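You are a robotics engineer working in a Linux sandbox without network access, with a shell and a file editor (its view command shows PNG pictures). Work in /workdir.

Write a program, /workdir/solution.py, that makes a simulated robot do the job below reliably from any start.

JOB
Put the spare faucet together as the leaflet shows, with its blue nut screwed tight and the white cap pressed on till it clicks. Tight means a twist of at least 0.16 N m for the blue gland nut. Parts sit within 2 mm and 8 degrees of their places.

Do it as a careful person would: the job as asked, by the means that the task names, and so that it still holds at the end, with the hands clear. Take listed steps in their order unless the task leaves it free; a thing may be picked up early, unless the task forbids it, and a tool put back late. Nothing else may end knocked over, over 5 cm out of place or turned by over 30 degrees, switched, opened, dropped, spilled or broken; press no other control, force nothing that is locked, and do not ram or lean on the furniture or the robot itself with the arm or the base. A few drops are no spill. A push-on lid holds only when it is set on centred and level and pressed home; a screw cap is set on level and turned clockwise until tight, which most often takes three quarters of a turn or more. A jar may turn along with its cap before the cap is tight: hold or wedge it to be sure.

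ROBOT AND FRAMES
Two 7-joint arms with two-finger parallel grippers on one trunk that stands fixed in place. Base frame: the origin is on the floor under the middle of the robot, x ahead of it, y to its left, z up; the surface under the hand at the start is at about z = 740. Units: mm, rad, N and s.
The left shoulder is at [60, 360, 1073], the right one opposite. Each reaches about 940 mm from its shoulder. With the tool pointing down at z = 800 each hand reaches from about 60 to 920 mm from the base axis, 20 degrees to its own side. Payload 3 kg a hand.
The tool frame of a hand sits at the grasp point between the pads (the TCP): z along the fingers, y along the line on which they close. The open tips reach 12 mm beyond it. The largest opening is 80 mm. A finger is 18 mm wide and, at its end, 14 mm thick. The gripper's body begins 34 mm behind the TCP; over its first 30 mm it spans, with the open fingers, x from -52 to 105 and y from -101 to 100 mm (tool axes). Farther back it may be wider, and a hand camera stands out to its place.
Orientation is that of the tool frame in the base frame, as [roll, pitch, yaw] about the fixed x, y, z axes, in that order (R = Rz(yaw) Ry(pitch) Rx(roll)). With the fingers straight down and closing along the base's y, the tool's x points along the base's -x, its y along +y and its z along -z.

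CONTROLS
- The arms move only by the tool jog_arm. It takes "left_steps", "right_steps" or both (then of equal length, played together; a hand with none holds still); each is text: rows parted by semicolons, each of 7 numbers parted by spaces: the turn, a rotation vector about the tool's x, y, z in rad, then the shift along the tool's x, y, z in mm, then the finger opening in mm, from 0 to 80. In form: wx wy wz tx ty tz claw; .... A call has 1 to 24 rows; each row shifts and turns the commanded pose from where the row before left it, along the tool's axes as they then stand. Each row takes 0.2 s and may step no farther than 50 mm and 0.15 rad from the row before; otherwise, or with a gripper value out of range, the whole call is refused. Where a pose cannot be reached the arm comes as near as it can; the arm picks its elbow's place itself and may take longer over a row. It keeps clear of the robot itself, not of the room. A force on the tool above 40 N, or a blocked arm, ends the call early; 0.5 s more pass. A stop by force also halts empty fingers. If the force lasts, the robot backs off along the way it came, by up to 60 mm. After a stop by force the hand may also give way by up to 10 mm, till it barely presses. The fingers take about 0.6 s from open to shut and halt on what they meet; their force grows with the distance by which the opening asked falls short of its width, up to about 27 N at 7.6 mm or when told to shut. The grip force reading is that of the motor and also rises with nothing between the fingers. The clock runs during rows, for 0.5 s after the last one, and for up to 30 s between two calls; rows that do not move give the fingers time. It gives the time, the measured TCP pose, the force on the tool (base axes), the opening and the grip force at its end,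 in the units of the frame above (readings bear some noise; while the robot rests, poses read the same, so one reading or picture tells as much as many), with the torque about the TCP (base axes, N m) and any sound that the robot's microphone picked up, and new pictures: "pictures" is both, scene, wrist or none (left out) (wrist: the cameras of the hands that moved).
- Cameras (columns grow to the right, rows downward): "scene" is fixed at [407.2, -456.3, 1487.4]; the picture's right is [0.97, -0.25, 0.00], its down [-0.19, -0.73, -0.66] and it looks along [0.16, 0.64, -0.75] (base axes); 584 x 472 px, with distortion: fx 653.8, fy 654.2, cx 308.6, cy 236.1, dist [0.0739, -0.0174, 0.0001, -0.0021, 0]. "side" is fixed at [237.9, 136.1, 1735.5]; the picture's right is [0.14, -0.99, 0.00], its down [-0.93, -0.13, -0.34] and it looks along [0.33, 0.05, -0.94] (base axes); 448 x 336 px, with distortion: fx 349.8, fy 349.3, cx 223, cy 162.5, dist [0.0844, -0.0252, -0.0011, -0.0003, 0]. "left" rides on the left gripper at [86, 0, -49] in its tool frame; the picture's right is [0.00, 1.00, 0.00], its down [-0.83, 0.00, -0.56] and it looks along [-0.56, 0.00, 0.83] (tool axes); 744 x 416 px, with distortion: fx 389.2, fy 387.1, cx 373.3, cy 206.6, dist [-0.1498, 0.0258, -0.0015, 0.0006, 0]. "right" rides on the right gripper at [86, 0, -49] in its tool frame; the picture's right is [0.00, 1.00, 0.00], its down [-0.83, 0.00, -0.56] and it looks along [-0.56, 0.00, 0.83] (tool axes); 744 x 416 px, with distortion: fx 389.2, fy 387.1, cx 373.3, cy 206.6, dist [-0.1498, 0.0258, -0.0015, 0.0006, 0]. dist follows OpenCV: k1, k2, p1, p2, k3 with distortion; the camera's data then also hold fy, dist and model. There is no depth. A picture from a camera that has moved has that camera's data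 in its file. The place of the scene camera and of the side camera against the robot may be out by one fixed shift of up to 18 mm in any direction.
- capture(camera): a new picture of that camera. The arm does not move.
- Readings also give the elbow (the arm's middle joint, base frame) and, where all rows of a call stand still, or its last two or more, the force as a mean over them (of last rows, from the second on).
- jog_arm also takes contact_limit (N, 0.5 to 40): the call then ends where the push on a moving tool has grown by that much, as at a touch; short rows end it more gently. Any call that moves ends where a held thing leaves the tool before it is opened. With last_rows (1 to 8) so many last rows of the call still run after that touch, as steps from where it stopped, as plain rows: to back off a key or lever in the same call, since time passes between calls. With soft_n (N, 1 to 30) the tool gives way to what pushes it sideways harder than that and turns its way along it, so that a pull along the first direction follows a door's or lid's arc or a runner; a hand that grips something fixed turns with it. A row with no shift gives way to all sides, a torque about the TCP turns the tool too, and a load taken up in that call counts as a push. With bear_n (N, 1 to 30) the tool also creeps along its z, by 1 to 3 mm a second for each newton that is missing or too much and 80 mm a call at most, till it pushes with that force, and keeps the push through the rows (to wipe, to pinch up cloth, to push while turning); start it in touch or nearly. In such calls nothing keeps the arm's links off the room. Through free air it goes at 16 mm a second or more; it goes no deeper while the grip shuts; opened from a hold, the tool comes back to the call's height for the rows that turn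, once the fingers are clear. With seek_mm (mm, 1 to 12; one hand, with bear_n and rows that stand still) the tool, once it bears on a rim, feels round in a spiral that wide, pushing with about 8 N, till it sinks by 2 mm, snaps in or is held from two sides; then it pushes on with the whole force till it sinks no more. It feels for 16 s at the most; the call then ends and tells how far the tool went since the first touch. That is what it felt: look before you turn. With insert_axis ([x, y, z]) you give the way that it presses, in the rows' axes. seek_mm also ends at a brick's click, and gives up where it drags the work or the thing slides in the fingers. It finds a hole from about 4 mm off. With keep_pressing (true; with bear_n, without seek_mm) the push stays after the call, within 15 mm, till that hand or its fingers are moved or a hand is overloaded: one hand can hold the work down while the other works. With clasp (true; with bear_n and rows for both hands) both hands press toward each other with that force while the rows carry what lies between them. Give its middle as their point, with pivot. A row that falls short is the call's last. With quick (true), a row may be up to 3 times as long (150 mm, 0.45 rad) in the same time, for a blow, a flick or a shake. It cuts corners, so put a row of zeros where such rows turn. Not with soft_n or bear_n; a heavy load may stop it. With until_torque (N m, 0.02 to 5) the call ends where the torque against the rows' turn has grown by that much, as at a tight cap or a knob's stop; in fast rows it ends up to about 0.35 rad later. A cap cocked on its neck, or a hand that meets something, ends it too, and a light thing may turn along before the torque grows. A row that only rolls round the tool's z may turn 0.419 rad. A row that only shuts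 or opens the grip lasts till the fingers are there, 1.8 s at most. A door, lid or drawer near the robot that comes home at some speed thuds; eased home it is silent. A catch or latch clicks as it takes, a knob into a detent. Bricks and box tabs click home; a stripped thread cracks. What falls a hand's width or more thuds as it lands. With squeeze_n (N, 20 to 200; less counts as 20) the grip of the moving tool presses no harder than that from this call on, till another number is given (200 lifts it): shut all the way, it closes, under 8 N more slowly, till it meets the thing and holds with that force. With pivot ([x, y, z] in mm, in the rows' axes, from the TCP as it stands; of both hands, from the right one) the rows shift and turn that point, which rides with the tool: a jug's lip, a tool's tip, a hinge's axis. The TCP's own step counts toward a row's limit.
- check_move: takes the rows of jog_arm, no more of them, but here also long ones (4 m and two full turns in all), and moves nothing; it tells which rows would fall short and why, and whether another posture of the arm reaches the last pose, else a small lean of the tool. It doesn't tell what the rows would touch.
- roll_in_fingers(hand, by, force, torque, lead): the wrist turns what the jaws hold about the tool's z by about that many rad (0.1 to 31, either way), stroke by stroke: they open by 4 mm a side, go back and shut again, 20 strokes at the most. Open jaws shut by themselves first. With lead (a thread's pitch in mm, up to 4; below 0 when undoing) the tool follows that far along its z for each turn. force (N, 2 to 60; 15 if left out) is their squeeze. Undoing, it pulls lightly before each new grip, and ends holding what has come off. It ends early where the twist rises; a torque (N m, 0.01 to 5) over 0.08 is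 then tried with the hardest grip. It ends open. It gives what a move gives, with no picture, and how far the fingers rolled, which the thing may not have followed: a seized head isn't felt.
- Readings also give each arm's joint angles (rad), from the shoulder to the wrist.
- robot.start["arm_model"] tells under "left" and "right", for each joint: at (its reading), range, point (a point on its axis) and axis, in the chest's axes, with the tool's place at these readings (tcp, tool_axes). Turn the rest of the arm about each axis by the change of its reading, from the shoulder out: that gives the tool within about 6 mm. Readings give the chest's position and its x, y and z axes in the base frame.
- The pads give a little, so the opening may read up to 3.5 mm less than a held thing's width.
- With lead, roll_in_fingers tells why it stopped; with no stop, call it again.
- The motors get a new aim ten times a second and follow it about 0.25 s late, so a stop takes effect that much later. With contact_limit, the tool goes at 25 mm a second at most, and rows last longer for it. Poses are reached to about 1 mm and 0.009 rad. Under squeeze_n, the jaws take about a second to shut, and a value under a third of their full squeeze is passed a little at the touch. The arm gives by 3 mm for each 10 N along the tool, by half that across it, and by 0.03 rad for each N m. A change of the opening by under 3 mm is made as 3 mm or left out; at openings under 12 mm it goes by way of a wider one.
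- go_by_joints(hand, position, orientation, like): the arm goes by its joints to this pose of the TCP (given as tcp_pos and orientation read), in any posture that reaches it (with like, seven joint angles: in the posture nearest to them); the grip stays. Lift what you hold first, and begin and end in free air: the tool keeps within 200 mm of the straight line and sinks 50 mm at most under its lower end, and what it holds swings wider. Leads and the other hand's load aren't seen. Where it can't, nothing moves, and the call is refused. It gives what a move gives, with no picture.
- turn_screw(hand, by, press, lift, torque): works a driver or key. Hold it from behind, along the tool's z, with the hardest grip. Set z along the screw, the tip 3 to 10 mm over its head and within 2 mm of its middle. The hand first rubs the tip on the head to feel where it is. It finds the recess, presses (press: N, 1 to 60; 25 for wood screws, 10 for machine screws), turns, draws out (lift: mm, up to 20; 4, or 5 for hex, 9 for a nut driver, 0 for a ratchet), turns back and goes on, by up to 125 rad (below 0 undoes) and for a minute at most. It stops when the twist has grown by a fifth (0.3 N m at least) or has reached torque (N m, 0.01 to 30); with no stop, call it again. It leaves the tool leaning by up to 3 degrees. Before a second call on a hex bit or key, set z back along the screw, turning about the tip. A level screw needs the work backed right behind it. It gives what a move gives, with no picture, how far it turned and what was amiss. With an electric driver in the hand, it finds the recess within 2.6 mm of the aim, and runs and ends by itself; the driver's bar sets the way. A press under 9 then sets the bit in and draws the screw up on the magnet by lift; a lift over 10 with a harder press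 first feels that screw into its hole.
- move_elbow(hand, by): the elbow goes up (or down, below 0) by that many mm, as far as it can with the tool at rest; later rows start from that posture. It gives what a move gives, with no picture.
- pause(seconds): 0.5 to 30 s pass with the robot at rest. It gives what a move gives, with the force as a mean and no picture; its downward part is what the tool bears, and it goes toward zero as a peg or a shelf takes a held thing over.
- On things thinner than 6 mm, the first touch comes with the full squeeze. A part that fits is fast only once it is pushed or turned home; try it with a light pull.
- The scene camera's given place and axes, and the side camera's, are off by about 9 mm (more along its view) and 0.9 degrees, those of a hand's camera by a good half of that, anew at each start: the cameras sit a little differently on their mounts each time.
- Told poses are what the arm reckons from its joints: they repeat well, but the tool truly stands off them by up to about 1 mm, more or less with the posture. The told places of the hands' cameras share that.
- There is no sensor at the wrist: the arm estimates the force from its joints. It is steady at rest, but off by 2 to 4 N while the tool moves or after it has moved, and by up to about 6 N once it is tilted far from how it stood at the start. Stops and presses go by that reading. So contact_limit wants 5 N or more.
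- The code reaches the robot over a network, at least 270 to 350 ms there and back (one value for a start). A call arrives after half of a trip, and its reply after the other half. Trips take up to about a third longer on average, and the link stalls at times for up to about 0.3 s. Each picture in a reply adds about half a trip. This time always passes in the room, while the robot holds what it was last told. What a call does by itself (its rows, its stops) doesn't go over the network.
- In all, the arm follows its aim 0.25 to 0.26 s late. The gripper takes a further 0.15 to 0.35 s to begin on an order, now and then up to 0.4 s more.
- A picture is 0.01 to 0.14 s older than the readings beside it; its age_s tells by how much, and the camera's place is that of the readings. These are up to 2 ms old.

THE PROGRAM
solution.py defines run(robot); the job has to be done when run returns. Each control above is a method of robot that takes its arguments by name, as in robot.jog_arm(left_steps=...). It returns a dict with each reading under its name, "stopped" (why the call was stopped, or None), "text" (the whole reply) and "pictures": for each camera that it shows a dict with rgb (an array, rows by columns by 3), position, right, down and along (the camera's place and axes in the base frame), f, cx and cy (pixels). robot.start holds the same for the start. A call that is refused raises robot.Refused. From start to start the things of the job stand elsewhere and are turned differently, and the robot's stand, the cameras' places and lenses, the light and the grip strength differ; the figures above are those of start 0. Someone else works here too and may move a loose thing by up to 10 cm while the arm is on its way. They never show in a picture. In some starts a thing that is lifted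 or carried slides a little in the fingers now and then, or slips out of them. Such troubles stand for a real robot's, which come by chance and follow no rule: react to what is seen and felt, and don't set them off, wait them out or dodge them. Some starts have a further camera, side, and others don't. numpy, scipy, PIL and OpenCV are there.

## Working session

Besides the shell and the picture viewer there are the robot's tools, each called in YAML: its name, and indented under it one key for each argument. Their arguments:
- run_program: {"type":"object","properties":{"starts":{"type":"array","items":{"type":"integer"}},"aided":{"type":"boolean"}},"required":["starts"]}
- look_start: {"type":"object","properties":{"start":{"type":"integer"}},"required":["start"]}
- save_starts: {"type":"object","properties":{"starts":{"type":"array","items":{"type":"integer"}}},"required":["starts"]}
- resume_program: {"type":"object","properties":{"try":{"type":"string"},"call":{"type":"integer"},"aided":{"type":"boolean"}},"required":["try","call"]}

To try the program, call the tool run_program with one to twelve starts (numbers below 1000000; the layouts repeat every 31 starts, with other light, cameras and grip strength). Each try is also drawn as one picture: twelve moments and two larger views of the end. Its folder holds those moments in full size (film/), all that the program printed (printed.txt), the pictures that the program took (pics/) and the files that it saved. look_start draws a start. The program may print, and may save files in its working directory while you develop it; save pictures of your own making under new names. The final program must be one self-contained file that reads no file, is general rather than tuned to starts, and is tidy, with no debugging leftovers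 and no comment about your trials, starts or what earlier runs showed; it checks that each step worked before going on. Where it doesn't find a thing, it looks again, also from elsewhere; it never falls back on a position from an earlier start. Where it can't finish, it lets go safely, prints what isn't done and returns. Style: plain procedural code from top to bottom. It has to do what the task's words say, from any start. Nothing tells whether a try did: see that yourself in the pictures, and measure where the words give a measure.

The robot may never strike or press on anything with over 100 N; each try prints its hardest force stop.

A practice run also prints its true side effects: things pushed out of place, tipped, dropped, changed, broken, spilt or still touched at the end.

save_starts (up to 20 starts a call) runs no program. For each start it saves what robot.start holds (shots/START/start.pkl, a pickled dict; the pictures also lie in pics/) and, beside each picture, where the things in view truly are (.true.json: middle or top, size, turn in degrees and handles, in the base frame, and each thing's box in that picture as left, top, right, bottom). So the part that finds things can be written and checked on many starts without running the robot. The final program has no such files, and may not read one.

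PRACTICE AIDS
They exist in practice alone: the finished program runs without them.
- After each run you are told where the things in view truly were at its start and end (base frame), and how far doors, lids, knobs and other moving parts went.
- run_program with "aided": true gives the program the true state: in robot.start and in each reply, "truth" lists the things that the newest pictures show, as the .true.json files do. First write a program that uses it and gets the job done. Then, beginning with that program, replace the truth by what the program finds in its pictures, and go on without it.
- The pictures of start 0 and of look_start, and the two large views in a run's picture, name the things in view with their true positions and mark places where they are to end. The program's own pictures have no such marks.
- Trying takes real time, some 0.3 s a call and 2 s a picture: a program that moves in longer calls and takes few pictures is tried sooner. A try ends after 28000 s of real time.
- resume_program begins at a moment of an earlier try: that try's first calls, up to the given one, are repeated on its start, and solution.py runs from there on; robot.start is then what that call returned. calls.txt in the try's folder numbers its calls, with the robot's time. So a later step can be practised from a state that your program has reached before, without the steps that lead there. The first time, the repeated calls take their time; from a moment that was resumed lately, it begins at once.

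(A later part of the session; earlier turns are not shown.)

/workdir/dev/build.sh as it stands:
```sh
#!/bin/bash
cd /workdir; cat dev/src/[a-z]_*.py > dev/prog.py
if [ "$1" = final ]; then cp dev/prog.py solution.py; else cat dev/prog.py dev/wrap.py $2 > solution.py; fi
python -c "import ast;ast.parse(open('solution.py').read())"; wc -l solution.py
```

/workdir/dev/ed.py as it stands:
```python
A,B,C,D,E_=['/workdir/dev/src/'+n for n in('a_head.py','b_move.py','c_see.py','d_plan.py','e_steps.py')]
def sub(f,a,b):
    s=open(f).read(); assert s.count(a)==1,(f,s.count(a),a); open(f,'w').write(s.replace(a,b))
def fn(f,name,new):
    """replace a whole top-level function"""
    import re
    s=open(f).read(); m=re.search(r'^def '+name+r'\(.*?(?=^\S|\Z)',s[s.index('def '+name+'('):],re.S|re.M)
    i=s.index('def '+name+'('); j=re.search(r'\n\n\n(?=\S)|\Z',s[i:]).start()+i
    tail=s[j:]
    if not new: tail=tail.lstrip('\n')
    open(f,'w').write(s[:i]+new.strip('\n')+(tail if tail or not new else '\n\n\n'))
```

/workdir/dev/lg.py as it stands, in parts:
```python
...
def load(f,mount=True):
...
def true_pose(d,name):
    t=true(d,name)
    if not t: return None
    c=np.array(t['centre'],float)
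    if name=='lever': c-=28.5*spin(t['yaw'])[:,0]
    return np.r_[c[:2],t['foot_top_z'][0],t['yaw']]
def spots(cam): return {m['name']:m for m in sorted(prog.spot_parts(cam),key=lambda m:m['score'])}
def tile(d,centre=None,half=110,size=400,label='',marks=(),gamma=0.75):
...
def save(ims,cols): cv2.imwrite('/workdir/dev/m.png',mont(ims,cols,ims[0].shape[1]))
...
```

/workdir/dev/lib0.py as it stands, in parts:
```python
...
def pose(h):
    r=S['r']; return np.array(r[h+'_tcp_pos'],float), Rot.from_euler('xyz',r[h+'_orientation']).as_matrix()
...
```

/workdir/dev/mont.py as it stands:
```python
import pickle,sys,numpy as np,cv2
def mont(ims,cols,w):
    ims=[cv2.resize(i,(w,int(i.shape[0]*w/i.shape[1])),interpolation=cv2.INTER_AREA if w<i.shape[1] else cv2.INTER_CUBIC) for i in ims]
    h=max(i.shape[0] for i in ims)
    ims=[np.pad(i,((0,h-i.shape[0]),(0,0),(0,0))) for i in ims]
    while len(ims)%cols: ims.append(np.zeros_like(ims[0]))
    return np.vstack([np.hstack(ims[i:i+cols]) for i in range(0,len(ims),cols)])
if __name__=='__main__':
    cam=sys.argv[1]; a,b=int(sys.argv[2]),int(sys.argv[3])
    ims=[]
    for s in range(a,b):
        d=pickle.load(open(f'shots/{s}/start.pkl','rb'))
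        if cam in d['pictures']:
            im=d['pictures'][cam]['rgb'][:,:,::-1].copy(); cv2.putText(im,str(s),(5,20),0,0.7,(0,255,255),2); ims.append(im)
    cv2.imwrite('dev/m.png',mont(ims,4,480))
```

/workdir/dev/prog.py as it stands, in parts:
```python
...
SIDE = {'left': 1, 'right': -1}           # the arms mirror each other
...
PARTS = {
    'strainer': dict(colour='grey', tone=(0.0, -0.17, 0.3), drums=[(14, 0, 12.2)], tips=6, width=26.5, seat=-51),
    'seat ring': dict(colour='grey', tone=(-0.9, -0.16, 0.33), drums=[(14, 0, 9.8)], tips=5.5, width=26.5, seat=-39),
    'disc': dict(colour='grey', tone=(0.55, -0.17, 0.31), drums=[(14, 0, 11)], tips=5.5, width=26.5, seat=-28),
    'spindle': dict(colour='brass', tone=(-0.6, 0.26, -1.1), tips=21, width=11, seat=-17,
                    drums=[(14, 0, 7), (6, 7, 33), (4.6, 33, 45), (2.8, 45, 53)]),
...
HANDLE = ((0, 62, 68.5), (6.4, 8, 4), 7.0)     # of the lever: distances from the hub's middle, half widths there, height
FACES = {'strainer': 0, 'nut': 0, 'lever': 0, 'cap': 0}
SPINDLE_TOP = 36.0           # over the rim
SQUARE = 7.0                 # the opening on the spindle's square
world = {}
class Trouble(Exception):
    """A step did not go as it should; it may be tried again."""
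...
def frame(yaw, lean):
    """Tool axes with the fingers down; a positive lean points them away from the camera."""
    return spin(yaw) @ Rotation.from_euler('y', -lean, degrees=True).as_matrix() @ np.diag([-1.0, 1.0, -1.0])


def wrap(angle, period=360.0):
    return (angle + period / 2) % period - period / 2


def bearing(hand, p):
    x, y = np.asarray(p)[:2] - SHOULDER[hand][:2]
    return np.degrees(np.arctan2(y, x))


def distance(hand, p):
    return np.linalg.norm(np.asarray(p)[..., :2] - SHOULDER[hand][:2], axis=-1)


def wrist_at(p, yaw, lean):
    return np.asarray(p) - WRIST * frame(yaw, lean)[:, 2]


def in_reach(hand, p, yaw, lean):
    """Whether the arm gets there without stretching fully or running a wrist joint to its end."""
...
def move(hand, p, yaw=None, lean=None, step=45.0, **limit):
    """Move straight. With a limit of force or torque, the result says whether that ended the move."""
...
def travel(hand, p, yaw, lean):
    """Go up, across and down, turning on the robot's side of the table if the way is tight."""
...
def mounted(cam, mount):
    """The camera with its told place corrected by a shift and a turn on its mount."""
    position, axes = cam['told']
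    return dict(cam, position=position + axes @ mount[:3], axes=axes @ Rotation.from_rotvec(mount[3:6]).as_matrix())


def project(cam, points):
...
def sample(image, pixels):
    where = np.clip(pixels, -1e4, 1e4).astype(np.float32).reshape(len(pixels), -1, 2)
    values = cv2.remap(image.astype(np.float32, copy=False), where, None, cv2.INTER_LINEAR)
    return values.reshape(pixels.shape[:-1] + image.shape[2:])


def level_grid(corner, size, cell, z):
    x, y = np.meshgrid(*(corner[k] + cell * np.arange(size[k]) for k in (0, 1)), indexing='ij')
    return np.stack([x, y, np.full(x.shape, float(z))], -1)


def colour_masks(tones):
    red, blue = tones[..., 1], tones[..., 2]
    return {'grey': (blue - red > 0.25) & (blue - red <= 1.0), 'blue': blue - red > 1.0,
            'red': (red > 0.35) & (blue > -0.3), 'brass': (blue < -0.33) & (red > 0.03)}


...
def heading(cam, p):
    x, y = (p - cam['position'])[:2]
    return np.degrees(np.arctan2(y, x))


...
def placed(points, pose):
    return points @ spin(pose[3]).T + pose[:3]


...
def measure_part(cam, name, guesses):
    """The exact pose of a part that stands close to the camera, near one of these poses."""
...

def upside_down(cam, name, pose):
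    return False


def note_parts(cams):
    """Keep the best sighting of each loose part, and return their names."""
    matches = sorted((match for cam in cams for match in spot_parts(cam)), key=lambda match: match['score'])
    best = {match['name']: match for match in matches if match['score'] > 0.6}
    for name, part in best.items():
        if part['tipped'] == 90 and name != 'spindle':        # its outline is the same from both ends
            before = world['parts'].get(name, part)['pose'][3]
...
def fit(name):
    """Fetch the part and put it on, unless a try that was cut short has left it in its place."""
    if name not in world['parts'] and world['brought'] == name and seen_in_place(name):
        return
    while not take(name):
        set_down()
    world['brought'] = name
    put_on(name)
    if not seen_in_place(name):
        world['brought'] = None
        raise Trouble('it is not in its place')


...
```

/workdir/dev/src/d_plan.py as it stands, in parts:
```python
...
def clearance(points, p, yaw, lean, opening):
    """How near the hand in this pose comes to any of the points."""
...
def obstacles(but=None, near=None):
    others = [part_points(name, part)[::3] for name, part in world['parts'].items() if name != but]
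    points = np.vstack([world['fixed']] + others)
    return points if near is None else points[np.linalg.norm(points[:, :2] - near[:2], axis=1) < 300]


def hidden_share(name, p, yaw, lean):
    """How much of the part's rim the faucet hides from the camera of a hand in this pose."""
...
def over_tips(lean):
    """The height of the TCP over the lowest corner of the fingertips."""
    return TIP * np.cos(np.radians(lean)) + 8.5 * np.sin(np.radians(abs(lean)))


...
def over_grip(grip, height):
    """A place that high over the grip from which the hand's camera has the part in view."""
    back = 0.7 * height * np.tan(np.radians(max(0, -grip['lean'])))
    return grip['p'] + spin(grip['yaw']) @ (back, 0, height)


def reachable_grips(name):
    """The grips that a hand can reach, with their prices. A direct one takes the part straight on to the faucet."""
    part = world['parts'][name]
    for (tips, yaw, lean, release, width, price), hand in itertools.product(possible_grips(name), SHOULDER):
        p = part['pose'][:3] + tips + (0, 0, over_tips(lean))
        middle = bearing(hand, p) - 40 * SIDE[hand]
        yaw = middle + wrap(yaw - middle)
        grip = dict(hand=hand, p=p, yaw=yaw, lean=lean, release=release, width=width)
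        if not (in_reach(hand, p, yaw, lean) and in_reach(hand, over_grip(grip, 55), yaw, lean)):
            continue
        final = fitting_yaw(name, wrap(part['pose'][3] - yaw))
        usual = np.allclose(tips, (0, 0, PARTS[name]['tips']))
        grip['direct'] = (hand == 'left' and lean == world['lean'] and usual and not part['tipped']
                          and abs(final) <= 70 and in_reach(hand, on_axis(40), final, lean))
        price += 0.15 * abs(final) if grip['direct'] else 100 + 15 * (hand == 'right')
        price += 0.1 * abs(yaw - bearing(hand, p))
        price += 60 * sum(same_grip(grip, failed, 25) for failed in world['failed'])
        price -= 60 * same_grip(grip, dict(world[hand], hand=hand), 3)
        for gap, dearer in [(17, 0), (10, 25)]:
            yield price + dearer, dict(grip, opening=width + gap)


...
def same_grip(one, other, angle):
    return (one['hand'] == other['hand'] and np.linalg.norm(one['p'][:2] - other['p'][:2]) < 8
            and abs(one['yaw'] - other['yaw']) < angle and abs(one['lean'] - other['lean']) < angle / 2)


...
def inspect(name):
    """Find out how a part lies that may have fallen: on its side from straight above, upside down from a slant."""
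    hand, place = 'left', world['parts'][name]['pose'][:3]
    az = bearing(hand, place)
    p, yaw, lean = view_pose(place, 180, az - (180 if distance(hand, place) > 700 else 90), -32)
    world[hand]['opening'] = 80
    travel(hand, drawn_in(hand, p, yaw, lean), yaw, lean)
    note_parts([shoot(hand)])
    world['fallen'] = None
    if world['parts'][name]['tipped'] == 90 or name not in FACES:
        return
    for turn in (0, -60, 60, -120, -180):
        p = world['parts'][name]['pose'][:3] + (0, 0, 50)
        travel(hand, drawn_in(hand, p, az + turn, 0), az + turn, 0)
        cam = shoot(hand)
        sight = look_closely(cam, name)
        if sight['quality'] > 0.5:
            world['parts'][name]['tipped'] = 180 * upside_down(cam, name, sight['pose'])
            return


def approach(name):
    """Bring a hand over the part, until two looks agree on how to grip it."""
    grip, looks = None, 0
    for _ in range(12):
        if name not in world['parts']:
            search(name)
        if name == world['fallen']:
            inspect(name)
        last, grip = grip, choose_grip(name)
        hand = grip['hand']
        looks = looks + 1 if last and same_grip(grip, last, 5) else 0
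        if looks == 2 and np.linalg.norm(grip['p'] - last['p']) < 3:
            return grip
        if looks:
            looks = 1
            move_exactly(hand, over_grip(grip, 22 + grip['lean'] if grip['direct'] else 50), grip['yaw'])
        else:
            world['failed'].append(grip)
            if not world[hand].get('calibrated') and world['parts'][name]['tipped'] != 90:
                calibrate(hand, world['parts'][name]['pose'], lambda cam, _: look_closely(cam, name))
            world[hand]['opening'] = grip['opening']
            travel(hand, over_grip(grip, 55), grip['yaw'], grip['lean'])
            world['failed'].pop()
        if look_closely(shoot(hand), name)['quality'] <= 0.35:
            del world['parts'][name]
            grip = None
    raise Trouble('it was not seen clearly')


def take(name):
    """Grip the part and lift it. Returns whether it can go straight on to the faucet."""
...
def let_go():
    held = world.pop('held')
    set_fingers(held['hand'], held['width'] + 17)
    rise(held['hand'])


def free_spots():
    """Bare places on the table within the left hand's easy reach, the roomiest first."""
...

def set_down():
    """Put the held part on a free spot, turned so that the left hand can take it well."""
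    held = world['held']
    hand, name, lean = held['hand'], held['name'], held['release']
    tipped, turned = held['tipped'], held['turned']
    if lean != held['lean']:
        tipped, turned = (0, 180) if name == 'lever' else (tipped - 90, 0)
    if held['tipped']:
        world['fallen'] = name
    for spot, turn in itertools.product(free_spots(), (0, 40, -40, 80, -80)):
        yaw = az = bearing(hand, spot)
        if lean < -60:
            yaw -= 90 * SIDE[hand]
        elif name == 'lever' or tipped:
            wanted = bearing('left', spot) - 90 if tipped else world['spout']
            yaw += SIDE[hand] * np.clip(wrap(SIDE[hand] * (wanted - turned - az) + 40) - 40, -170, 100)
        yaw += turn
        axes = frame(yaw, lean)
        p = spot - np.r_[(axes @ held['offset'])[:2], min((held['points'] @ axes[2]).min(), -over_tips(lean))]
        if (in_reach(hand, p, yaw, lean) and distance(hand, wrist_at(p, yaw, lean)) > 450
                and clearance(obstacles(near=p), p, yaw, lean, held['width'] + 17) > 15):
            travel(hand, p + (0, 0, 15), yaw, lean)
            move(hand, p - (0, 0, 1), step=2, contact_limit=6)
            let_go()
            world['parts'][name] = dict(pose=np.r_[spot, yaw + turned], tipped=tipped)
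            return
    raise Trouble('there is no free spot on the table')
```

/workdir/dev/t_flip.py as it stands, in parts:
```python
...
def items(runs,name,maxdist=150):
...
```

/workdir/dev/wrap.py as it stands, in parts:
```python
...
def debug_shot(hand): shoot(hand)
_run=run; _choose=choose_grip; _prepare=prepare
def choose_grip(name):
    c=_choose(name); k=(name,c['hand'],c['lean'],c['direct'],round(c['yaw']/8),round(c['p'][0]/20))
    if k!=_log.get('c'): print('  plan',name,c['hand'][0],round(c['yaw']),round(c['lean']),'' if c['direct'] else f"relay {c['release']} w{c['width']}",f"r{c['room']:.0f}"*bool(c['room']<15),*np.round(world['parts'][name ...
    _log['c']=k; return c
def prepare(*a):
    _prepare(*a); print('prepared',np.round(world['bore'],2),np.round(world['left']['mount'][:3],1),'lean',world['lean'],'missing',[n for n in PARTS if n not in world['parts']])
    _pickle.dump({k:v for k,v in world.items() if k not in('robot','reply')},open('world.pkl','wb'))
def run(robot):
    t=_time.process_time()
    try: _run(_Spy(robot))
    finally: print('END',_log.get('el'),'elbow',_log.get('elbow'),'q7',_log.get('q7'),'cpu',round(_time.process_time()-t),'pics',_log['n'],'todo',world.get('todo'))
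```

View /workdir/dev/m.png

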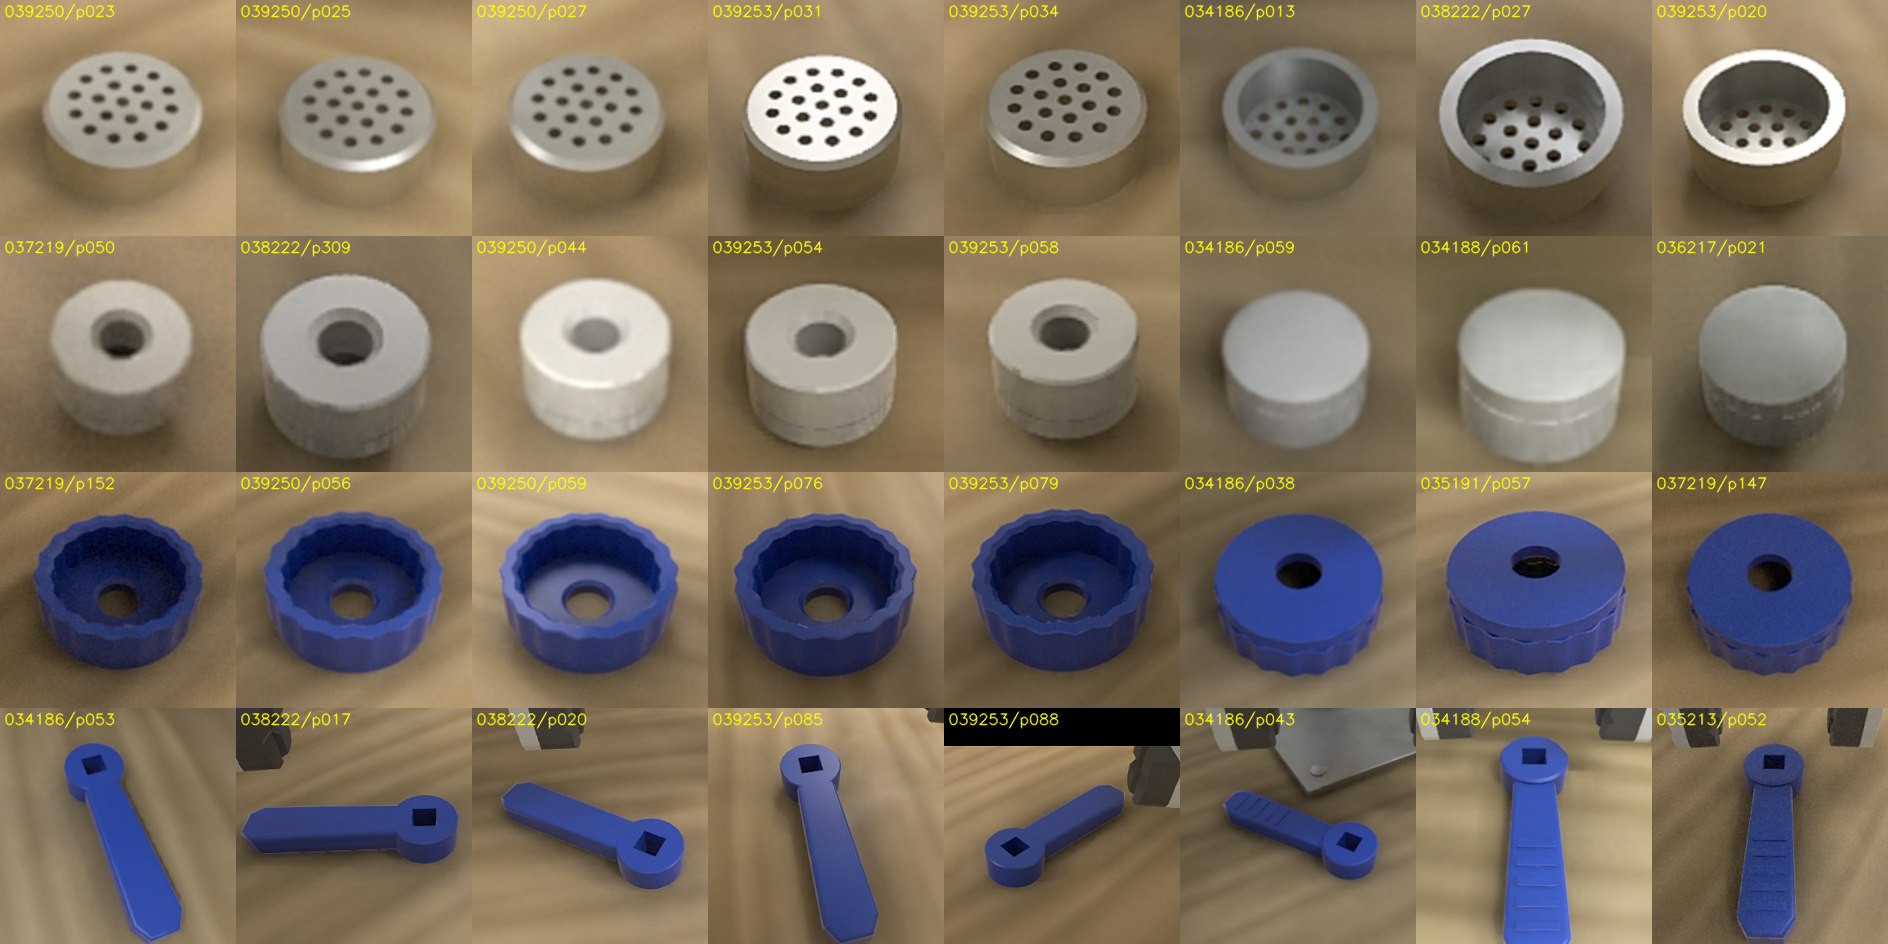

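```bash
cd /workdir; cat > dev/t_flip2.py <<'EOF'
import sys; sys.path.insert(0,'/workdir/dev')
from t_flip import *
ST={'strainer':(2,9.5,4,12),'cap':(-6,6,1.5,11),'nut':(9,21,4,16.3),'lever':(36,60,3,7)}
def rough(cam,name,pose):
    a,b,w,z=ST[name]
    grid=level_grid((a,-w),(int(4*(b-a))+1,int(8*w)+1),0.25,z)
    yaw=pose[3] if name=='lever' else heading(cam,pose[:3])
    light=sample(np.log(cam['soft'].sum(axis=2)+18),project(cam,placed(grid,np.r_[pose[:3],yaw])))
    if name=='lever':
        l=light.mean(axis=1); x=grid[:,0,0]; l=l-ndimage.gaussian_filter1d(l,6,mode='nearest')
        return [l.std()]+[abs(np.mean(l*np.exp(2j*np.pi*x/P))) for P in (4,4.5,5,5.5)]
    x=grid[:,0,0]
    out=[]
    for deg in (1,2):
        r=light-np.vander(x,deg+1)@np.polyfit(x,light,deg); out.append(r.std())
    out.append((light-ndimage.gaussian_filter(light,4,mode='nearest')).std())
    return out
for name in sys.argv[2].split(','):
    R={True:[],False:[]}
    for d in items(sys.argv[1].split(','),name,135):
        s=measure_part(d['cam'],name,[d['pose']])
        rel=abs(wrap(heading(d['cam'],d['pose'][:3])-d['pose'][3]))
        v=rough(d['cam'],name,s['pose']); R[d['flip']].append(v)
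        if name=='lever': print(d['f'][:18],d['flip'],round(rel),round(s['quality'],2),np.round(np.array(v)*1000,1))
        elif s['quality']<0.6: print('lowq',d['f'],d['flip'],s['quality'])
    for k,v in R.items(): print(name,'flip' if k else 'up',len(v),np.round(np.min(v,axis=0)*1000,1),np.round(np.max(v,axis=0)*1000,1))
EOF
python dev/t_flip2.py 031,033,034,035,036,037,038,039 strainer,cap,nut,lever
```

```text
strainer flip 10 [242.3 176.9 182.6] [424.5 393.3 342.5]
strainer up 30 [11.9  7.7  9.8] [58.4 45.  46.2]
cap flip 12 [231.2 199.4  74.8] [519.4 365.5 201.1]
cap up 9 [1.2 1.1 1. ] [40.  35.6 12.8]
nut flip 10 [148.1  81.5  45.1] [198.9 147.3  67.3]
nut up 10 [4.4 4.1 3.8] [20.3 18.  16.6]
033_start157/p085_ False 179 0.75 [31.   2.7  2.1  5.4  4.7]
033_start161/p087_ False 180 0.75 [34.9  4.9  4.   4.8  6.3]
033_start29/p051_l False 177 0.74 [39.3  2.2  4.1  2.4  4. ]
033_start29/p052_l False 177 0.74 [42.4  3.8  2.1  3.1  6.1]
033_start29/p053_l False 178 0.75 [28.   2.6  3.2  2.7  2.9]
033_start29/p059_l False 177 0.73 [41.6  6.9  6.1  5.9  6.1]
033_start29/p060_l False 178 0.75 [39.3  8.   5.5  3.1  6.2]
033_start29/p061_l False 177 0.75 [27.4  4.   3.9  0.8  4. ]
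033_start29/p062_l False 178 0.75 [49.3  9.7  3.2  8.2 10.4]
033_start29/p063_l False 177 0.74 [34.5  2.2  1.8  2.5  2.9]
033_start29/p064_l False 178 0.75 [40.6  0.8  6.1  7.8  7.1]
033_start29/p065_l False 177 0.75 [37.2  3.1  4.6  5.5  3.4]
033_start29/p071_l False 179 0.75 [24.   4.2  2.4  4.2  5.7]
033_start29/p072_l False 177 0.75 [32.1  5.5  8.7  7.6  5.5]
033_start29/p073_l False 177 0.73 [32.   4.5  2.8  1.8  2.9]
033_start29/p074_l False 178 0.76 [45.6 10.3  6.1  6.8  7.4]
033_start29/p075_l False 177 0.72 [33.5  3.1  0.3  3.7  5.7]
033_start29/p076_l False 178 0.76 [49.7  5.7  7.3  8.9  7. ]
033_start29/p077_l False 178 0.76 [37.7  8.2  7.8  3.4  5.6]
033_start29/p078_l False 177 0.74 [49.2  3.9  4.2  8.7  8.2]
033_start29/p079_l False 177 0.74 [37.8  6.   6.4  7.6  3.4]
033_start29/p080_l False 179 0.75 [46.1  3.5  7.1  6.8  4.4]
033_start29/p081_l False 178 0.75 [31.7  3.2  4.2  3.5  5.2]
033_start29/p087_l False 179 0.75 [27.3  4.1  4.2  1.4  3.7]
033_start29/p088_l False 179 0.75 [43.3  1.9  7.1  4.7  1.8]
033_start29/p089_l False 178 0.76 [39.2  0.9  3.   5.4  5.5]
033_start29/p090_l False 178 0.75 [49.  10.1  9.2  5.3  8.4]
033_start29/p091_l False 179 0.75 [35.6  2.   3.8  5.7  7.7]
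033_start29/p092_l False 178 0.75 [41.2 11.1  4.1  5.5  4.1]
033_start29/p093_l False 178 0.75 [25.   5.2  4.7  0.4  2.8]
033_start29/p094_l False 178 0.75 [52.2 11.6  7.7  3.8  6.6]
033_start29/p095_l False 178 0.74 [32.9  3.9  3.7  2.4  2.5]
033_start29/p096_l False 178 0.73 [52.4 12.7  4.1  4.3  2.4]
033_start29/p097_l False 177 0.73 [37.   5.1  5.1  3.9  0.7]
033_start29/p103_l False 177 0.73 [41.4 10.1  5.   3.5  7.1]
033_start29/p104_l False 179 0.75 [37.8  6.7  6.   4.3  5.2]
033_start29/p105_l False 178 0.75 [27.8  2.9  1.   2.3  3.2]
033_start29/p106_l False 179 0.75 [43.5  9.2  4.6  6.5  7.7]
033_start29/p107_l False 178 0.75 [32.2  7.2  3.7  3.9  3. ]
033_start29/p108_l False 178 0.74 [39.3  8.1  4.1  3.8  8.1]
033_start29/p109_l False 177 0.74 [34.8  6.7  3.7  4.5  0.5]
033_start29/p110_l False 178 0.76 [40.  12.3  5.6  4.8  3.4]
033_start29/p111_l False 177 0.72 [33.8  8.2  5.1  3.2  6.3]
033_start29/p112_l False 178 0.76 [40.7 11.2  4.4  7.9  6.9]
033_start29/p113_l False 177 0.73 [33.5  3.3  4.1  3.   2.9]
033_start29/p119_l False 178 0.75 [35.7  3.2  2.9  5.6  5.6]
033_start29/p120_l False 178 0.76 [42.6  7.2  5.1  4.4  6.7]
033_start29/p121_l False 178 0.75 [28.1  5.   2.8  4.1  1.6]
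033_start29/p122_l False 178 0.75 [46.6  8.8  2.6  3.1  3.4]
033_start29/p123_l False 177 0.75 [28.9  2.8  2.4  1.8  3.4]
033_start29/p129_l False 177 0.74 [25.9  3.6  2.9  2.9  2.3]
033_start29/p130_l False 177 0.75 [28.1  4.8  7.4  5.4  5.6]
033_start29/p131_l False 178 0.75 [25.8  4.5  2.7  1.1  3.1]
033_start29/p132_l False 178 0.75 [44.8  2.7  6.9  9.1  6.3]
033_start29/p133_l False 179 0.75 [26.9  4.3  5.1  1.2  2.7]
033_start29/p139_l False 178 0.76 [25.3  2.4  2.8  2.6  1.8]
033_start29/p140_l False 179 0.75 [33.6  8.6  1.1  8.7  9.1]
033_start29/p141_l False 178 0.73 [27.4  6.1  4.3  3.3  3.5]
033_start29/p142_l False 178 0.75 [43.2 13.1  8.6  8.7  6.5]
033_start29/p143_l False 177 0.75 [18.6  1.1  2.   1.6  2.6]
033_start29/p149_l False 178 0.75 [30.3  2.8  4.2  2.1  1.9]
033_start29/p150_l False 179 0.75 [38.3 10.1  5.2  4.6 10. ]
033_start29/p151_l False 177 0.75 [29.   4.4  3.4  0.2  5.2]
033_start29/p152_l False 177 0.74 [28.2  5.4  4.5  4.9  3. ]
033_start29/p153_l False 178 0.75 [26.2  4.4  1.   1.1  2.8]
033_start29/p159_l False 178 0.75 [19.2  3.5  5.3  3.3  2.7]
033_start29/p160_l False 177 0.74 [36.4  8.3  6.2  5.6  5.1]
033_start29/p161_l False 178 0.75 [29.4  2.3  5.1  3.8  4. ]
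033_start29/p162_l False 179 0.76 [42.6  4.3  5.6  3.2  9.4]
033_start29/p163_l False 178 0.75 [24.9  3.9  6.4  2.3  3.6]
034_start186/p044_ False 61 0.77 [68.2  7.  13.1  0.7 23.4]
034_start186/p046_ False 176 0.75 [33.   4.6  4.7  3.4  3.2]
034_start186/p047_ False 178 0.75 [42.9  5.8  5.7  9.5  3.4]
034_start186/p053_ True 162 0.68 [1.8 0.3 0.3 0.7 0.5]
034_start186/p054_ True 164 0.62 [1.9 0.3 0.2 0.2 0.2]
034_start188/p051_ False 59 0.72 [60.1  3.7  4.8 14.2 20.9]
034_start188/p054_ False 177 0.75 [32.   0.5  2.6  5.4  5.4]
035_start191/p063_ False 175 0.74 [37.7  6.3  3.6  3.8  5.6]
035_start192/p055_ False 83 0.78 [41.4  2.1  3.6  4.  14.7]
035_start192/p058_ False 180 0.74 [47.4  6.1  4.9  4.9  8.5]
035_start210/p054_ False 5 0.67 [154.   12.2  18.8   5.2  51.1]
035_start210/p061_ False 4 0.8 [145.   14.5  21.8   0.9  47.3]
035_start213/p052_ False 176 0.74 [53.2 14.1 11.7  3.5 10.7]
038_start222/p017_ True 91 0.55 [2.7 0.8 1.1 1.  0.6]
038_start222/p019_ True 166 0.63 [372.6  95.7 102.2 105.6 106.2]
038_start222/p020_ True 64 0.62 [2.8 0.9 0.5 1.3 0.8]
039_start253/p084_ True 127 0.55 [2.2 0.3 0.3 0.1 0.3]
039_start253/p085_ True 170 0.72 [2.1 0.4 0.3 0.6 0.2]
039_start253/p086_ True 70 0.63 [2.  0.6 0.5 0.6 0.6]
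039_start253/p087_ True 111 0.62 [2.7 0.6 0.3 0.4 0.7]
039_start253/p088_ True 51 0.64 [2.6 1.  0.4 0.6 0.3]
lever flip 10 [1.8 0.3 0.2 0.1 0.2] [372.6  95.7 102.2 105.6 106.2]
lever up 81 [18.6  0.5  0.3  0.2  0.5] [154.   14.5  21.8  14.2  51.1]
```

```bash
cd /workdir; cat > dev/t_flip2.py <<'EOF'
import sys; sys.path.insert(0,'/workdir/dev')
from t_flip import *
ST={'strainer':(2,9.5,12),'cap':(-6,6,11),'nut':(9,21,16.3),'lever':(36,60,7)}
def rough(cam,name,pose,st=None):
    a,b,z=st or ST[name]
    grid=level_grid((a,-3),(int(4*(b-a))+1,25),0.25,z)
    yaw=pose[3] if name=='lever' else heading(cam,pose[:3])
    light=sample(np.log(cam['soft'].sum(axis=2)+18),project(cam,placed(grid,np.r_[pose[:3],yaw])))
    out=[]
    for sy,sx in [(4,6),(6,6),(8,8),(6,10)]:
        l=ndimage.gaussian_filter1d(light,sy,axis=1)
        out.append((l-ndimage.gaussian_filter1d(l,sx,axis=0)).std())
    return out
for name in sys.argv[2].split(','):
    R={True:[],False:[],'noise':[]}
    for d in items(sys.argv[1].split(','),name,135):
        if '038_start222/p019' in d['f'] or ('033_start29' in d['f'] and d['n']>65): continue
        s=measure_part(d['cam'],name,[d['pose']])
        R[d['flip']].append(rough(d['cam'],name,s['pose']))
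        if name=='lever' and not d['flip']: R['noise'].append(rough(d['cam'],name,s['pose'],(18,32,7)))
    for k,v in R.items():
        if v: print(name,k,len(v),np.round(np.min(v,axis=0)*1000,1),np.round(np.max(v,axis=0)*1000,1))
EOF
python dev/t_flip2.py 031,033,034,035,036,037,038,039 strainer,cap,nut,lever
```

```text
strainer True 10 [153.4 144.3 150.3 165.6] [235.9 205.9 209.1 230. ]
strainer False 30 [ 8.8  8.5 11.2 14.2] [33.  30.8 36.9 44. ]
cap True 12 [102.   98.6 133.  161. ] [189.7 182.8 248.  307.8]
cap False 8 [0.7 0.7 0.7 0.8] [18.4 18.2 26.  34.5]
nut True 10 [ 66.2  65.8  91.8 120.7] [ 89.7  88.6 117.1 154.1]
nut False 10 [2.  1.9 2.1 2.7] [8.6 7.1 7.2 9.5]
lever True 9 [2.5 2.3 2.5 3. ] [4.2 3.9 4.9 6.5]
lever False 23 [29.6 28.9 30.1 31.7] [152.4 152.2 182.1 199.5]
lever noise 23 [2.3 2.2 2.3 2.5] [32.5 32.1 47.  61.5]
```

```bash
cd /workdir; cat > /tmp/e2.py <<'EOF'
import sys; sys.path.insert(0,'/workdir/dev')
from ed import *
sub(A,'''FACES = {'strainer': 0, 'nut': 0, 'lever': 0, 'cap': 0}
''','''# A strip (from, to) of the top face that tells which way up a part lies, and the roughness that parts the two ways.
FACES = {'strainer': (2, 9.5, 0.07), 'nut': (9, 21, 0.025), 'lever': (36, 60, 0.014), 'cap': (-6, 6, 0.045)}
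''')
fn(C,'upside_down','''
def upside_down(cam, name, pose):
    """Upside down, the lever is smooth where its ribs should be, and the others show holes or a hollow."""
    first, last, limit = FACES[name]
    top, yaw = (HANDLE[2], pose[3]) if name == 'lever' else (PARTS[name]['drums'][0][2], heading(cam, pose[:3]))
    strip = placed(level_grid((first, -3), (int(4 * (last - first)) + 1, 25), 0.25, top), np.r_[pose[:3], yaw])
    light = ndimage.gaussian_filter1d(sample(np.log(cam['soft'].sum(axis=2) + 18), project(cam, strip)), 6, axis=1)
    rough = np.std(light - ndimage.gaussian_filter1d(light, 6, axis=0)) > limit
    return rough != (name == 'lever')
''')
sub(D,"if sight['quality'] > 0.5:\n            world['parts'][name]['tipped']","if sight['quality'] > 0.45:\n            world['parts'][name]['tipped']")
fn(D,'set_down','''
def landings():
    """Poses of the hand that put the held part on a free spot, each with how the part then lies."""
    held = world['held']
    hand, name, lean = held['hand'], held['name'], held['release']
    tipped, turned = held['tipped'], held['turned']
    if lean != held['lean']:
        tipped, turned = (0, 180) if name == 'lever' else (tipped - 90, 0)
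    for spot, turn in itertools.product(free_spots(), (0, 40, -40, 80, -80)):
        yaw = az = bearing(hand, spot)
        if lean < -60:
            yaw -= 90 * SIDE[hand]
        elif name == 'lever' or tipped:
            wanted = bearing('left', spot) - 90 if tipped else world['spout']
            yaw += SIDE[hand] * np.clip(wrap(SIDE[hand] * (wanted - turned - az) + 40) - 40, -170, 100)
        yaw += turn
        axes = frame(yaw, lean)
        p = spot - np.r_[(axes @ held['offset'])[:2], min((held['points'] @ axes[2]).min(), -over_tips(lean))]
        if (in_reach(hand, p, yaw, lean) and distance(hand, wrist_at(p, yaw, lean)) > 450
                and clearance(obstacles(name, p), p, yaw, lean, held['width'] + 17) > 15):
            yield p, yaw, dict(pose=np.r_[spot, yaw + turned], tipped=tipped)


def set_down():
    """Put the held part on a free spot, where the next grip is a good one."""
    held, choices = world['held'], []
    hand, name = held['hand'], held['name']
    for p, yaw, part in itertools.islice(landings(), 40):
        world['parts'][name] = part
        choices.append(((choose_grip(name) or dict(price=np.inf))['price'], p, yaw, part))
        if choices[-1][0] < 60:
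            break
    if not choices:
        raise Trouble('there is no free spot on the table')
    _, p, yaw, world['parts'][name] = min(choices, key=lambda choice: choice[0])
    if held['tipped']:
        world['fallen'] = name
    travel(hand, p + (0, 0, 15), yaw, held['release'])
    move(hand, p - (0, 0, 1), step=2, contact_limit=6)
    let_go()
''')
fn(D,'choose_grip','''
def choose_grip(name):
    """The cheapest grip, with a price also on being short of room or of sight; None if there is none."""
    points, best = obstacles(name, world['parts'][name]['pose']), None
    for grip in sorted(reachable_grips(name), key=lambda grip: grip['price']):
        if best and grip['price'] >= best['price']:
            break
        room = min(clearance(points, over_grip(grip, height), grip['yaw'], grip['lean'], grip['opening']) for height in (0, 55))
        if room > 2.5 - same_grip(grip, dict(world[grip['hand']], hand=grip['hand']), 3):
            grip['price'] += 3 * max(0, 20 - room) + 20 * max(0, 8 - room)
            grip['price'] += 250 * hidden_share(name, over_grip(grip, 40), grip['yaw'], grip['lean'])
            grip['room'] = room
            if not best or grip['price'] < best['price']:
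                best = grip
    return best
''')
sub(D,"yield price + dearer, dict(grip, opening=width + gap)","yield dict(grip, price=price + dearer, opening=width + gap)")
sub(D,'''        last, grip = grip, choose_grip(name)
''','''        last, grip = grip, choose_grip(name)
        if not grip:
            raise Trouble('no hand can get at it')
''')
sub(E_,'''    while not take(name):
        set_down()
''','''    for _ in range(6):
        if take(name):
            break
        set_down()
    else:
        raise Trouble('it could not be brought to lie as needed')
''')
s=open('/workdir/dev/wrap.py').read()
s=s.replace("    c=_choose(name); k=","    c=_choose(name)\n    if not c or 'held' in world: return c\n    k=")
open('/workdir/dev/wrap.py','w').write(s)
EOF
python /tmp/e2.py; dev/build.sh; cat > /tmp/t.py <<'EOF'
import sys; sys.path.insert(0,'/workdir/dev')
from lg import *
run='/workdir/runs/039_start253'
w=pickle.load(open(run+'/world.pkl','rb')); ims=[]
for f in sorted(glob.glob(run+'/p00[1-4]*')):
    d=load(f); world.update(bore=w['bore'],spout=w['spout'],parts={}); cam=mounted(d['cam'],w['left']['mount'])
    px=project(cam,[812,-145,745]); print(px,{k:round(v['score'],2) for k,v in spots(cam).items()})
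    ims.append(tile(d,size=900,marks=[(px,(0,0,255))]))
save(ims,2)
EOF
python /tmp/t.py
```

```text
1332 solution.py
[ 55.58033441 414.70111455] {'seat ring': np.float64(0.0), 'cap': np.float64(0.76), 'disc': np.float64(0.8), 'spindle': np.float64(0.84), 'nut': np.float64(0.89), 'packing ring': np.float64(0.9)}
[  0.68441893 256.15876304] {'cap': np.float64(0.74), 'disc': np.float64(0.77), 'strainer': np.float64(0.83), 'nut': np.float64(0.86), 'spindle': np.float64(0.87), 'packing ring': np.float64(0.92)}
[262.10503191 298.44019874] {'seat ring': np.float64(0.6), 'strainer': np.float64(0.8), 'nut': np.float64(0.81), 'cap': np.float64(0.86), 'spindle': np.float64(0.88), 'disc': np.float64(0.9)}
[425.7594177  423.08115774] {'seat ring': np.float64(0.08), 'strainer': np.float64(0.76), 'cap': np.float64(0.85), 'nut': np.float64(0.89), 'spindle': np.float64(0.9), 'disc': np.float64(0.9), 'lever': np.float64(0.9), 'packing ring': np.float64(0.9)}
```

View /workdir/dev/m.png

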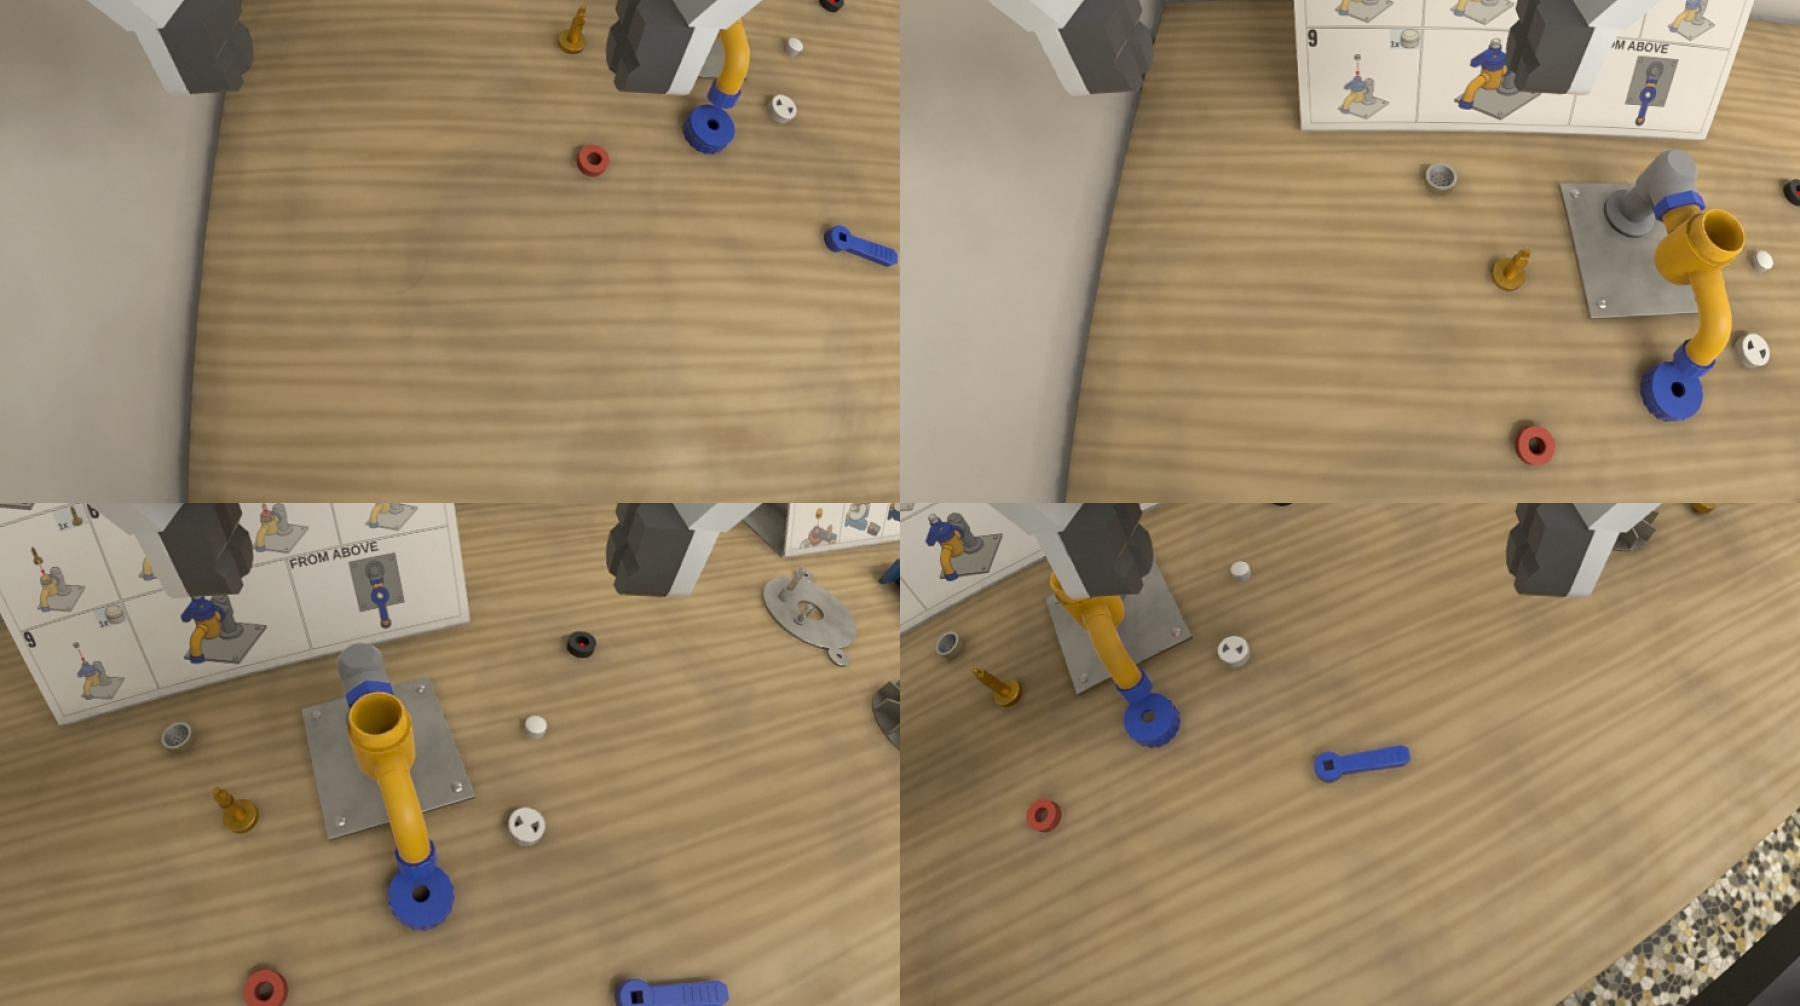

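```bash
cd /workdir; cat dev/t_spot.py; cat > /tmp/t.py <<'EOF'
import sys; sys.path.insert(0,'/workdir/dev')
from lg import *
run='/workdir/runs/039_start253'
w=pickle.load(open(run+'/world.pkl','rb')); ims=[]
f=glob.glob(run+'/p003*')[0]
d=load(f); world.update(bore=w['bore'],spout=w['spout'],parts={}); cam=mounted(d['cam'],w['left']['mount'])
mb=prog.match_blob
def spy(cam,name,*a):
    m=mb(cam,name,*a)
    if abs(m['pose'][1]+145)<20 and name=='seat ring':
        print(m, np.percentile(cam['tones'][a[2][1]:,a[2][0]:][:a[1].shape[0],:a[1].shape[1],0][a[1]],[25,50,75]))
    return m
prog.match_blob=spy; spots(cam)
EOF
python /tmp/t.py
```

```text
import sys; sys.path.insert(0,'dev')
from lg import *
# spot_parts against the truth on the survey pictures of logged runs
for run in sys.argv[1:]:
  for r in sorted(glob.glob(f'runs/{run}*')):
    if not os.path.exists(r+'/world.pkl'): continue
    w=pickle.load(open(r+'/world.pkl','rb')); best={}; wrong=[]; T={}; cnt={}
    for f in sorted(glob.glob(r+'/p00[1-4]_*')):
        d=load(f); world.update(bore=w['bore'],spout=180 if abs(w.get('spout',180))<90 else w.get('spout',180)); cam=mounted(d['cam'],w['left']['mount'])
        for n in PARTS:
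            if true(d,n): T[n]=true_pose(d,n)
        world['parts']={}
        for n,p in spots(cam).items():
            if p['score']<0.6: continue
            cnt[n]=cnt.get(n,0)+1
            if p['score']>best.get(n,{'score':0})['score']: best[n]=p
            if n in T and np.linalg.norm(p['pose'][:2]-T[n][:2])>12: wrong.append((d['n'],n,round(float(p['score']),2),*np.round(p['pose'][:2]).tolist()))
    print(r[5:],' '.join(f"{n[:4]}:{cnt[n]},{best[n]['score']:.2f},{np.linalg.norm(best[n]['pose'][:2]-T[n][:2]):.0f}" if n in best and n in T else f'{n[:4]}:--' for n in PARTS),wrong or '')
{'name': 'seat ring', 'score': np.float64(0.598343685300207), 'pose': array([ 812.94883731, -144.99902785,  740.        ,    0.        ]), 'tipped': 0} [-1.56637025 -1.0821445  -1.00008559]
```

```bash
cd /workdir; python dev/t_spot.py 031 033 034 035 036 037 038 039 2>&1 | cut -c1-200; cat > /tmp/t.py <<'EOF'
import sys; sys.path.insert(0,'/workdir/dev')
from lg import *
ims=[]
for run in sorted(glob.glob('/workdir/runs/03[3-9]*')):
    if not os.path.exists(run+'/world.pkl'): continue
    w=pickle.load(open(run+'/world.pkl','rb'))
    for f in sorted(glob.glob(run+'/p00[1-4]*')):
        d=load(f); cam=mounted(d['cam'],w['left']['mount']); p=true_pose(d,'seat ring')
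        if p is None: continue
        px=project(cam,p[:3]+(0,0,5))
        if not (30<px[0]<714 and 30<px[1]<386): continue
        a=tile(d,px,22,115,run[-3:]); m=colour_masks(cam['tones'])['grey']; dk=cam['tones'][...,0]<-1.1
        e=dict(d,rgb=np.dstack([m*255,m*255,dk*255]).astype(np.uint8)); ims+= [a,tile(e,px,22,115)]
save(ims[-96:],16)
EOF
python /tmp/t.py
```

```text
031_start155 stra:1,0.93,2 seat:2,0.69,2 disc:1,0.90,3 spin:3,0.86,3 pack:4,0.96,2 nut:4,0.94,2 leve:4,0.92,2 cap:2,0.92,2 
031_start160 stra:3,0.84,0 seat:-- disc:4,0.92,1 spin:4,0.86,2 pack:3,0.90,0 nut:4,0.88,1 leve:2,0.88,1 cap:4,0.85,1 
031_start161 stra:3,0.96,2 seat:4,0.81,1 disc:4,0.91,1 spin:3,0.82,3 pack:2,0.93,1 nut:2,0.89,3 leve:1,0.85,1 cap:2,0.93,1 
033_start157 stra:2,0.93,1 seat:2,0.79,1 disc:2,0.96,1 spin:4,0.86,1 pack:3,0.91,3 nut:2,0.91,1 leve:3,0.90,2 cap:3,0.96,1 
033_start160 stra:3,0.83,1 seat:-- disc:4,0.93,1 spin:4,0.85,1 pack:3,0.91,1 nut:4,0.88,2 leve:2,0.87,1 cap:4,0.84,1 
033_start161 stra:3,0.96,1 seat:4,0.80,0 disc:4,0.92,1 spin:3,0.82,1 pack:2,0.93,1 nut:2,0.89,0 leve:1,0.85,1 cap:2,0.94,1 
033_start29 stra:2,0.89,3 seat:4,0.77,1 disc:4,0.94,2 spin:4,0.90,1 pack:2,0.94,3 nut:3,0.95,2 leve:3,0.90,3 cap:2,0.95,2 
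034_start186 stra:1,0.93,1 seat:3,0.70,0 disc:1,0.91,1 spin:2,0.85,1 pack:4,0.95,1 nut:3,0.94,1 leve:4,0.92,2 cap:2,0.94,1 
034_start188 stra:2,0.92,1 seat:2,0.73,0 disc:2,0.94,2 spin:4,0.88,1 pack:3,0.93,0 nut:2,0.91,1 leve:3,0.91,1 cap:3,0.93,2 
034_start191 stra:3,0.83,1 seat:1,0.63,1 disc:4,0.91,1 spin:4,0.89,3 pack:3,0.93,1 nut:4,0.89,2 leve:2,0.89,1 cap:4,0.86,1 
034_start192 stra:4,0.97,1 seat:4,0.80,1 disc:4,0.92,0 spin:3,0.83,1 pack:2,0.93,1 nut:2,0.89,2 leve:1,0.85,0 cap:2,0.96,2 [(2, 'strainer', 0.71, 797.0, 0.0)]
035_start191 stra:3,0.81,1 seat:1,0.65,1 disc:4,0.90,1 spin:4,0.89,2 pack:3,0.93,1 nut:4,0.89,1 leve:2,0.89,0 cap:4,0.85,0 
035_start192 stra:3,0.96,1 seat:4,0.81,1 disc:4,0.92,0 spin:3,0.85,1 pack:2,0.93,1 nut:2,0.90,1 leve:1,0.87,1 cap:2,0.95,1 
035_start210 stra:4,0.91,1 seat:2,0.73,1 disc:3,0.87,2 spin:3,0.87,2 pack:4,0.93,0 nut:4,0.94,1 leve:2,0.83,2 cap:4,0.94,1 
035_start213 stra:3,0.91,3 seat:3,0.67,0 disc:4,0.92,1 spin:4,0.92,1 pack:4,0.94,1 nut:3,0.92,1 leve:3,0.91,2 cap:4,0.90,1 
036_start217 stra:1,0.92,2 seat:2,0.72,2 disc:1,0.87,1 spin:3,0.89,2 pack:4,0.94,2 nut:4,0.94,2 leve:4,0.93,2 cap:2,0.91,1 
037_start219 stra:2,0.93,1 seat:2,0.71,1 disc:2,0.94,2 spin:3,0.87,1 pack:2,0.92,1 nut:3,0.91,1 leve:2,0.93,1 cap:3,0.94,2 
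038_start222 stra:3,0.83,1 seat:1,0.65,1 disc:4,0.90,1 spin:4,0.89,3 pack:3,0.92,1 nut:4,0.90,2 leve:1,0.90,2 cap:4,0.84,1 
039_start250 stra:2,0.92,1 seat:2,0.71,1 disc:2,0.96,2 spin:4,0.86,1 pack:3,0.94,1 nut:2,0.90,0 leve:3,0.92,0 cap:3,0.94,1 
039_start253 stra:3,0.83,0 seat:-- disc:4,0.90,0 spin:4,0.90,3 pack:3,0.92,0 nut:4,0.89,0 leve:1,0.90,1 cap:4,0.86,1 
```

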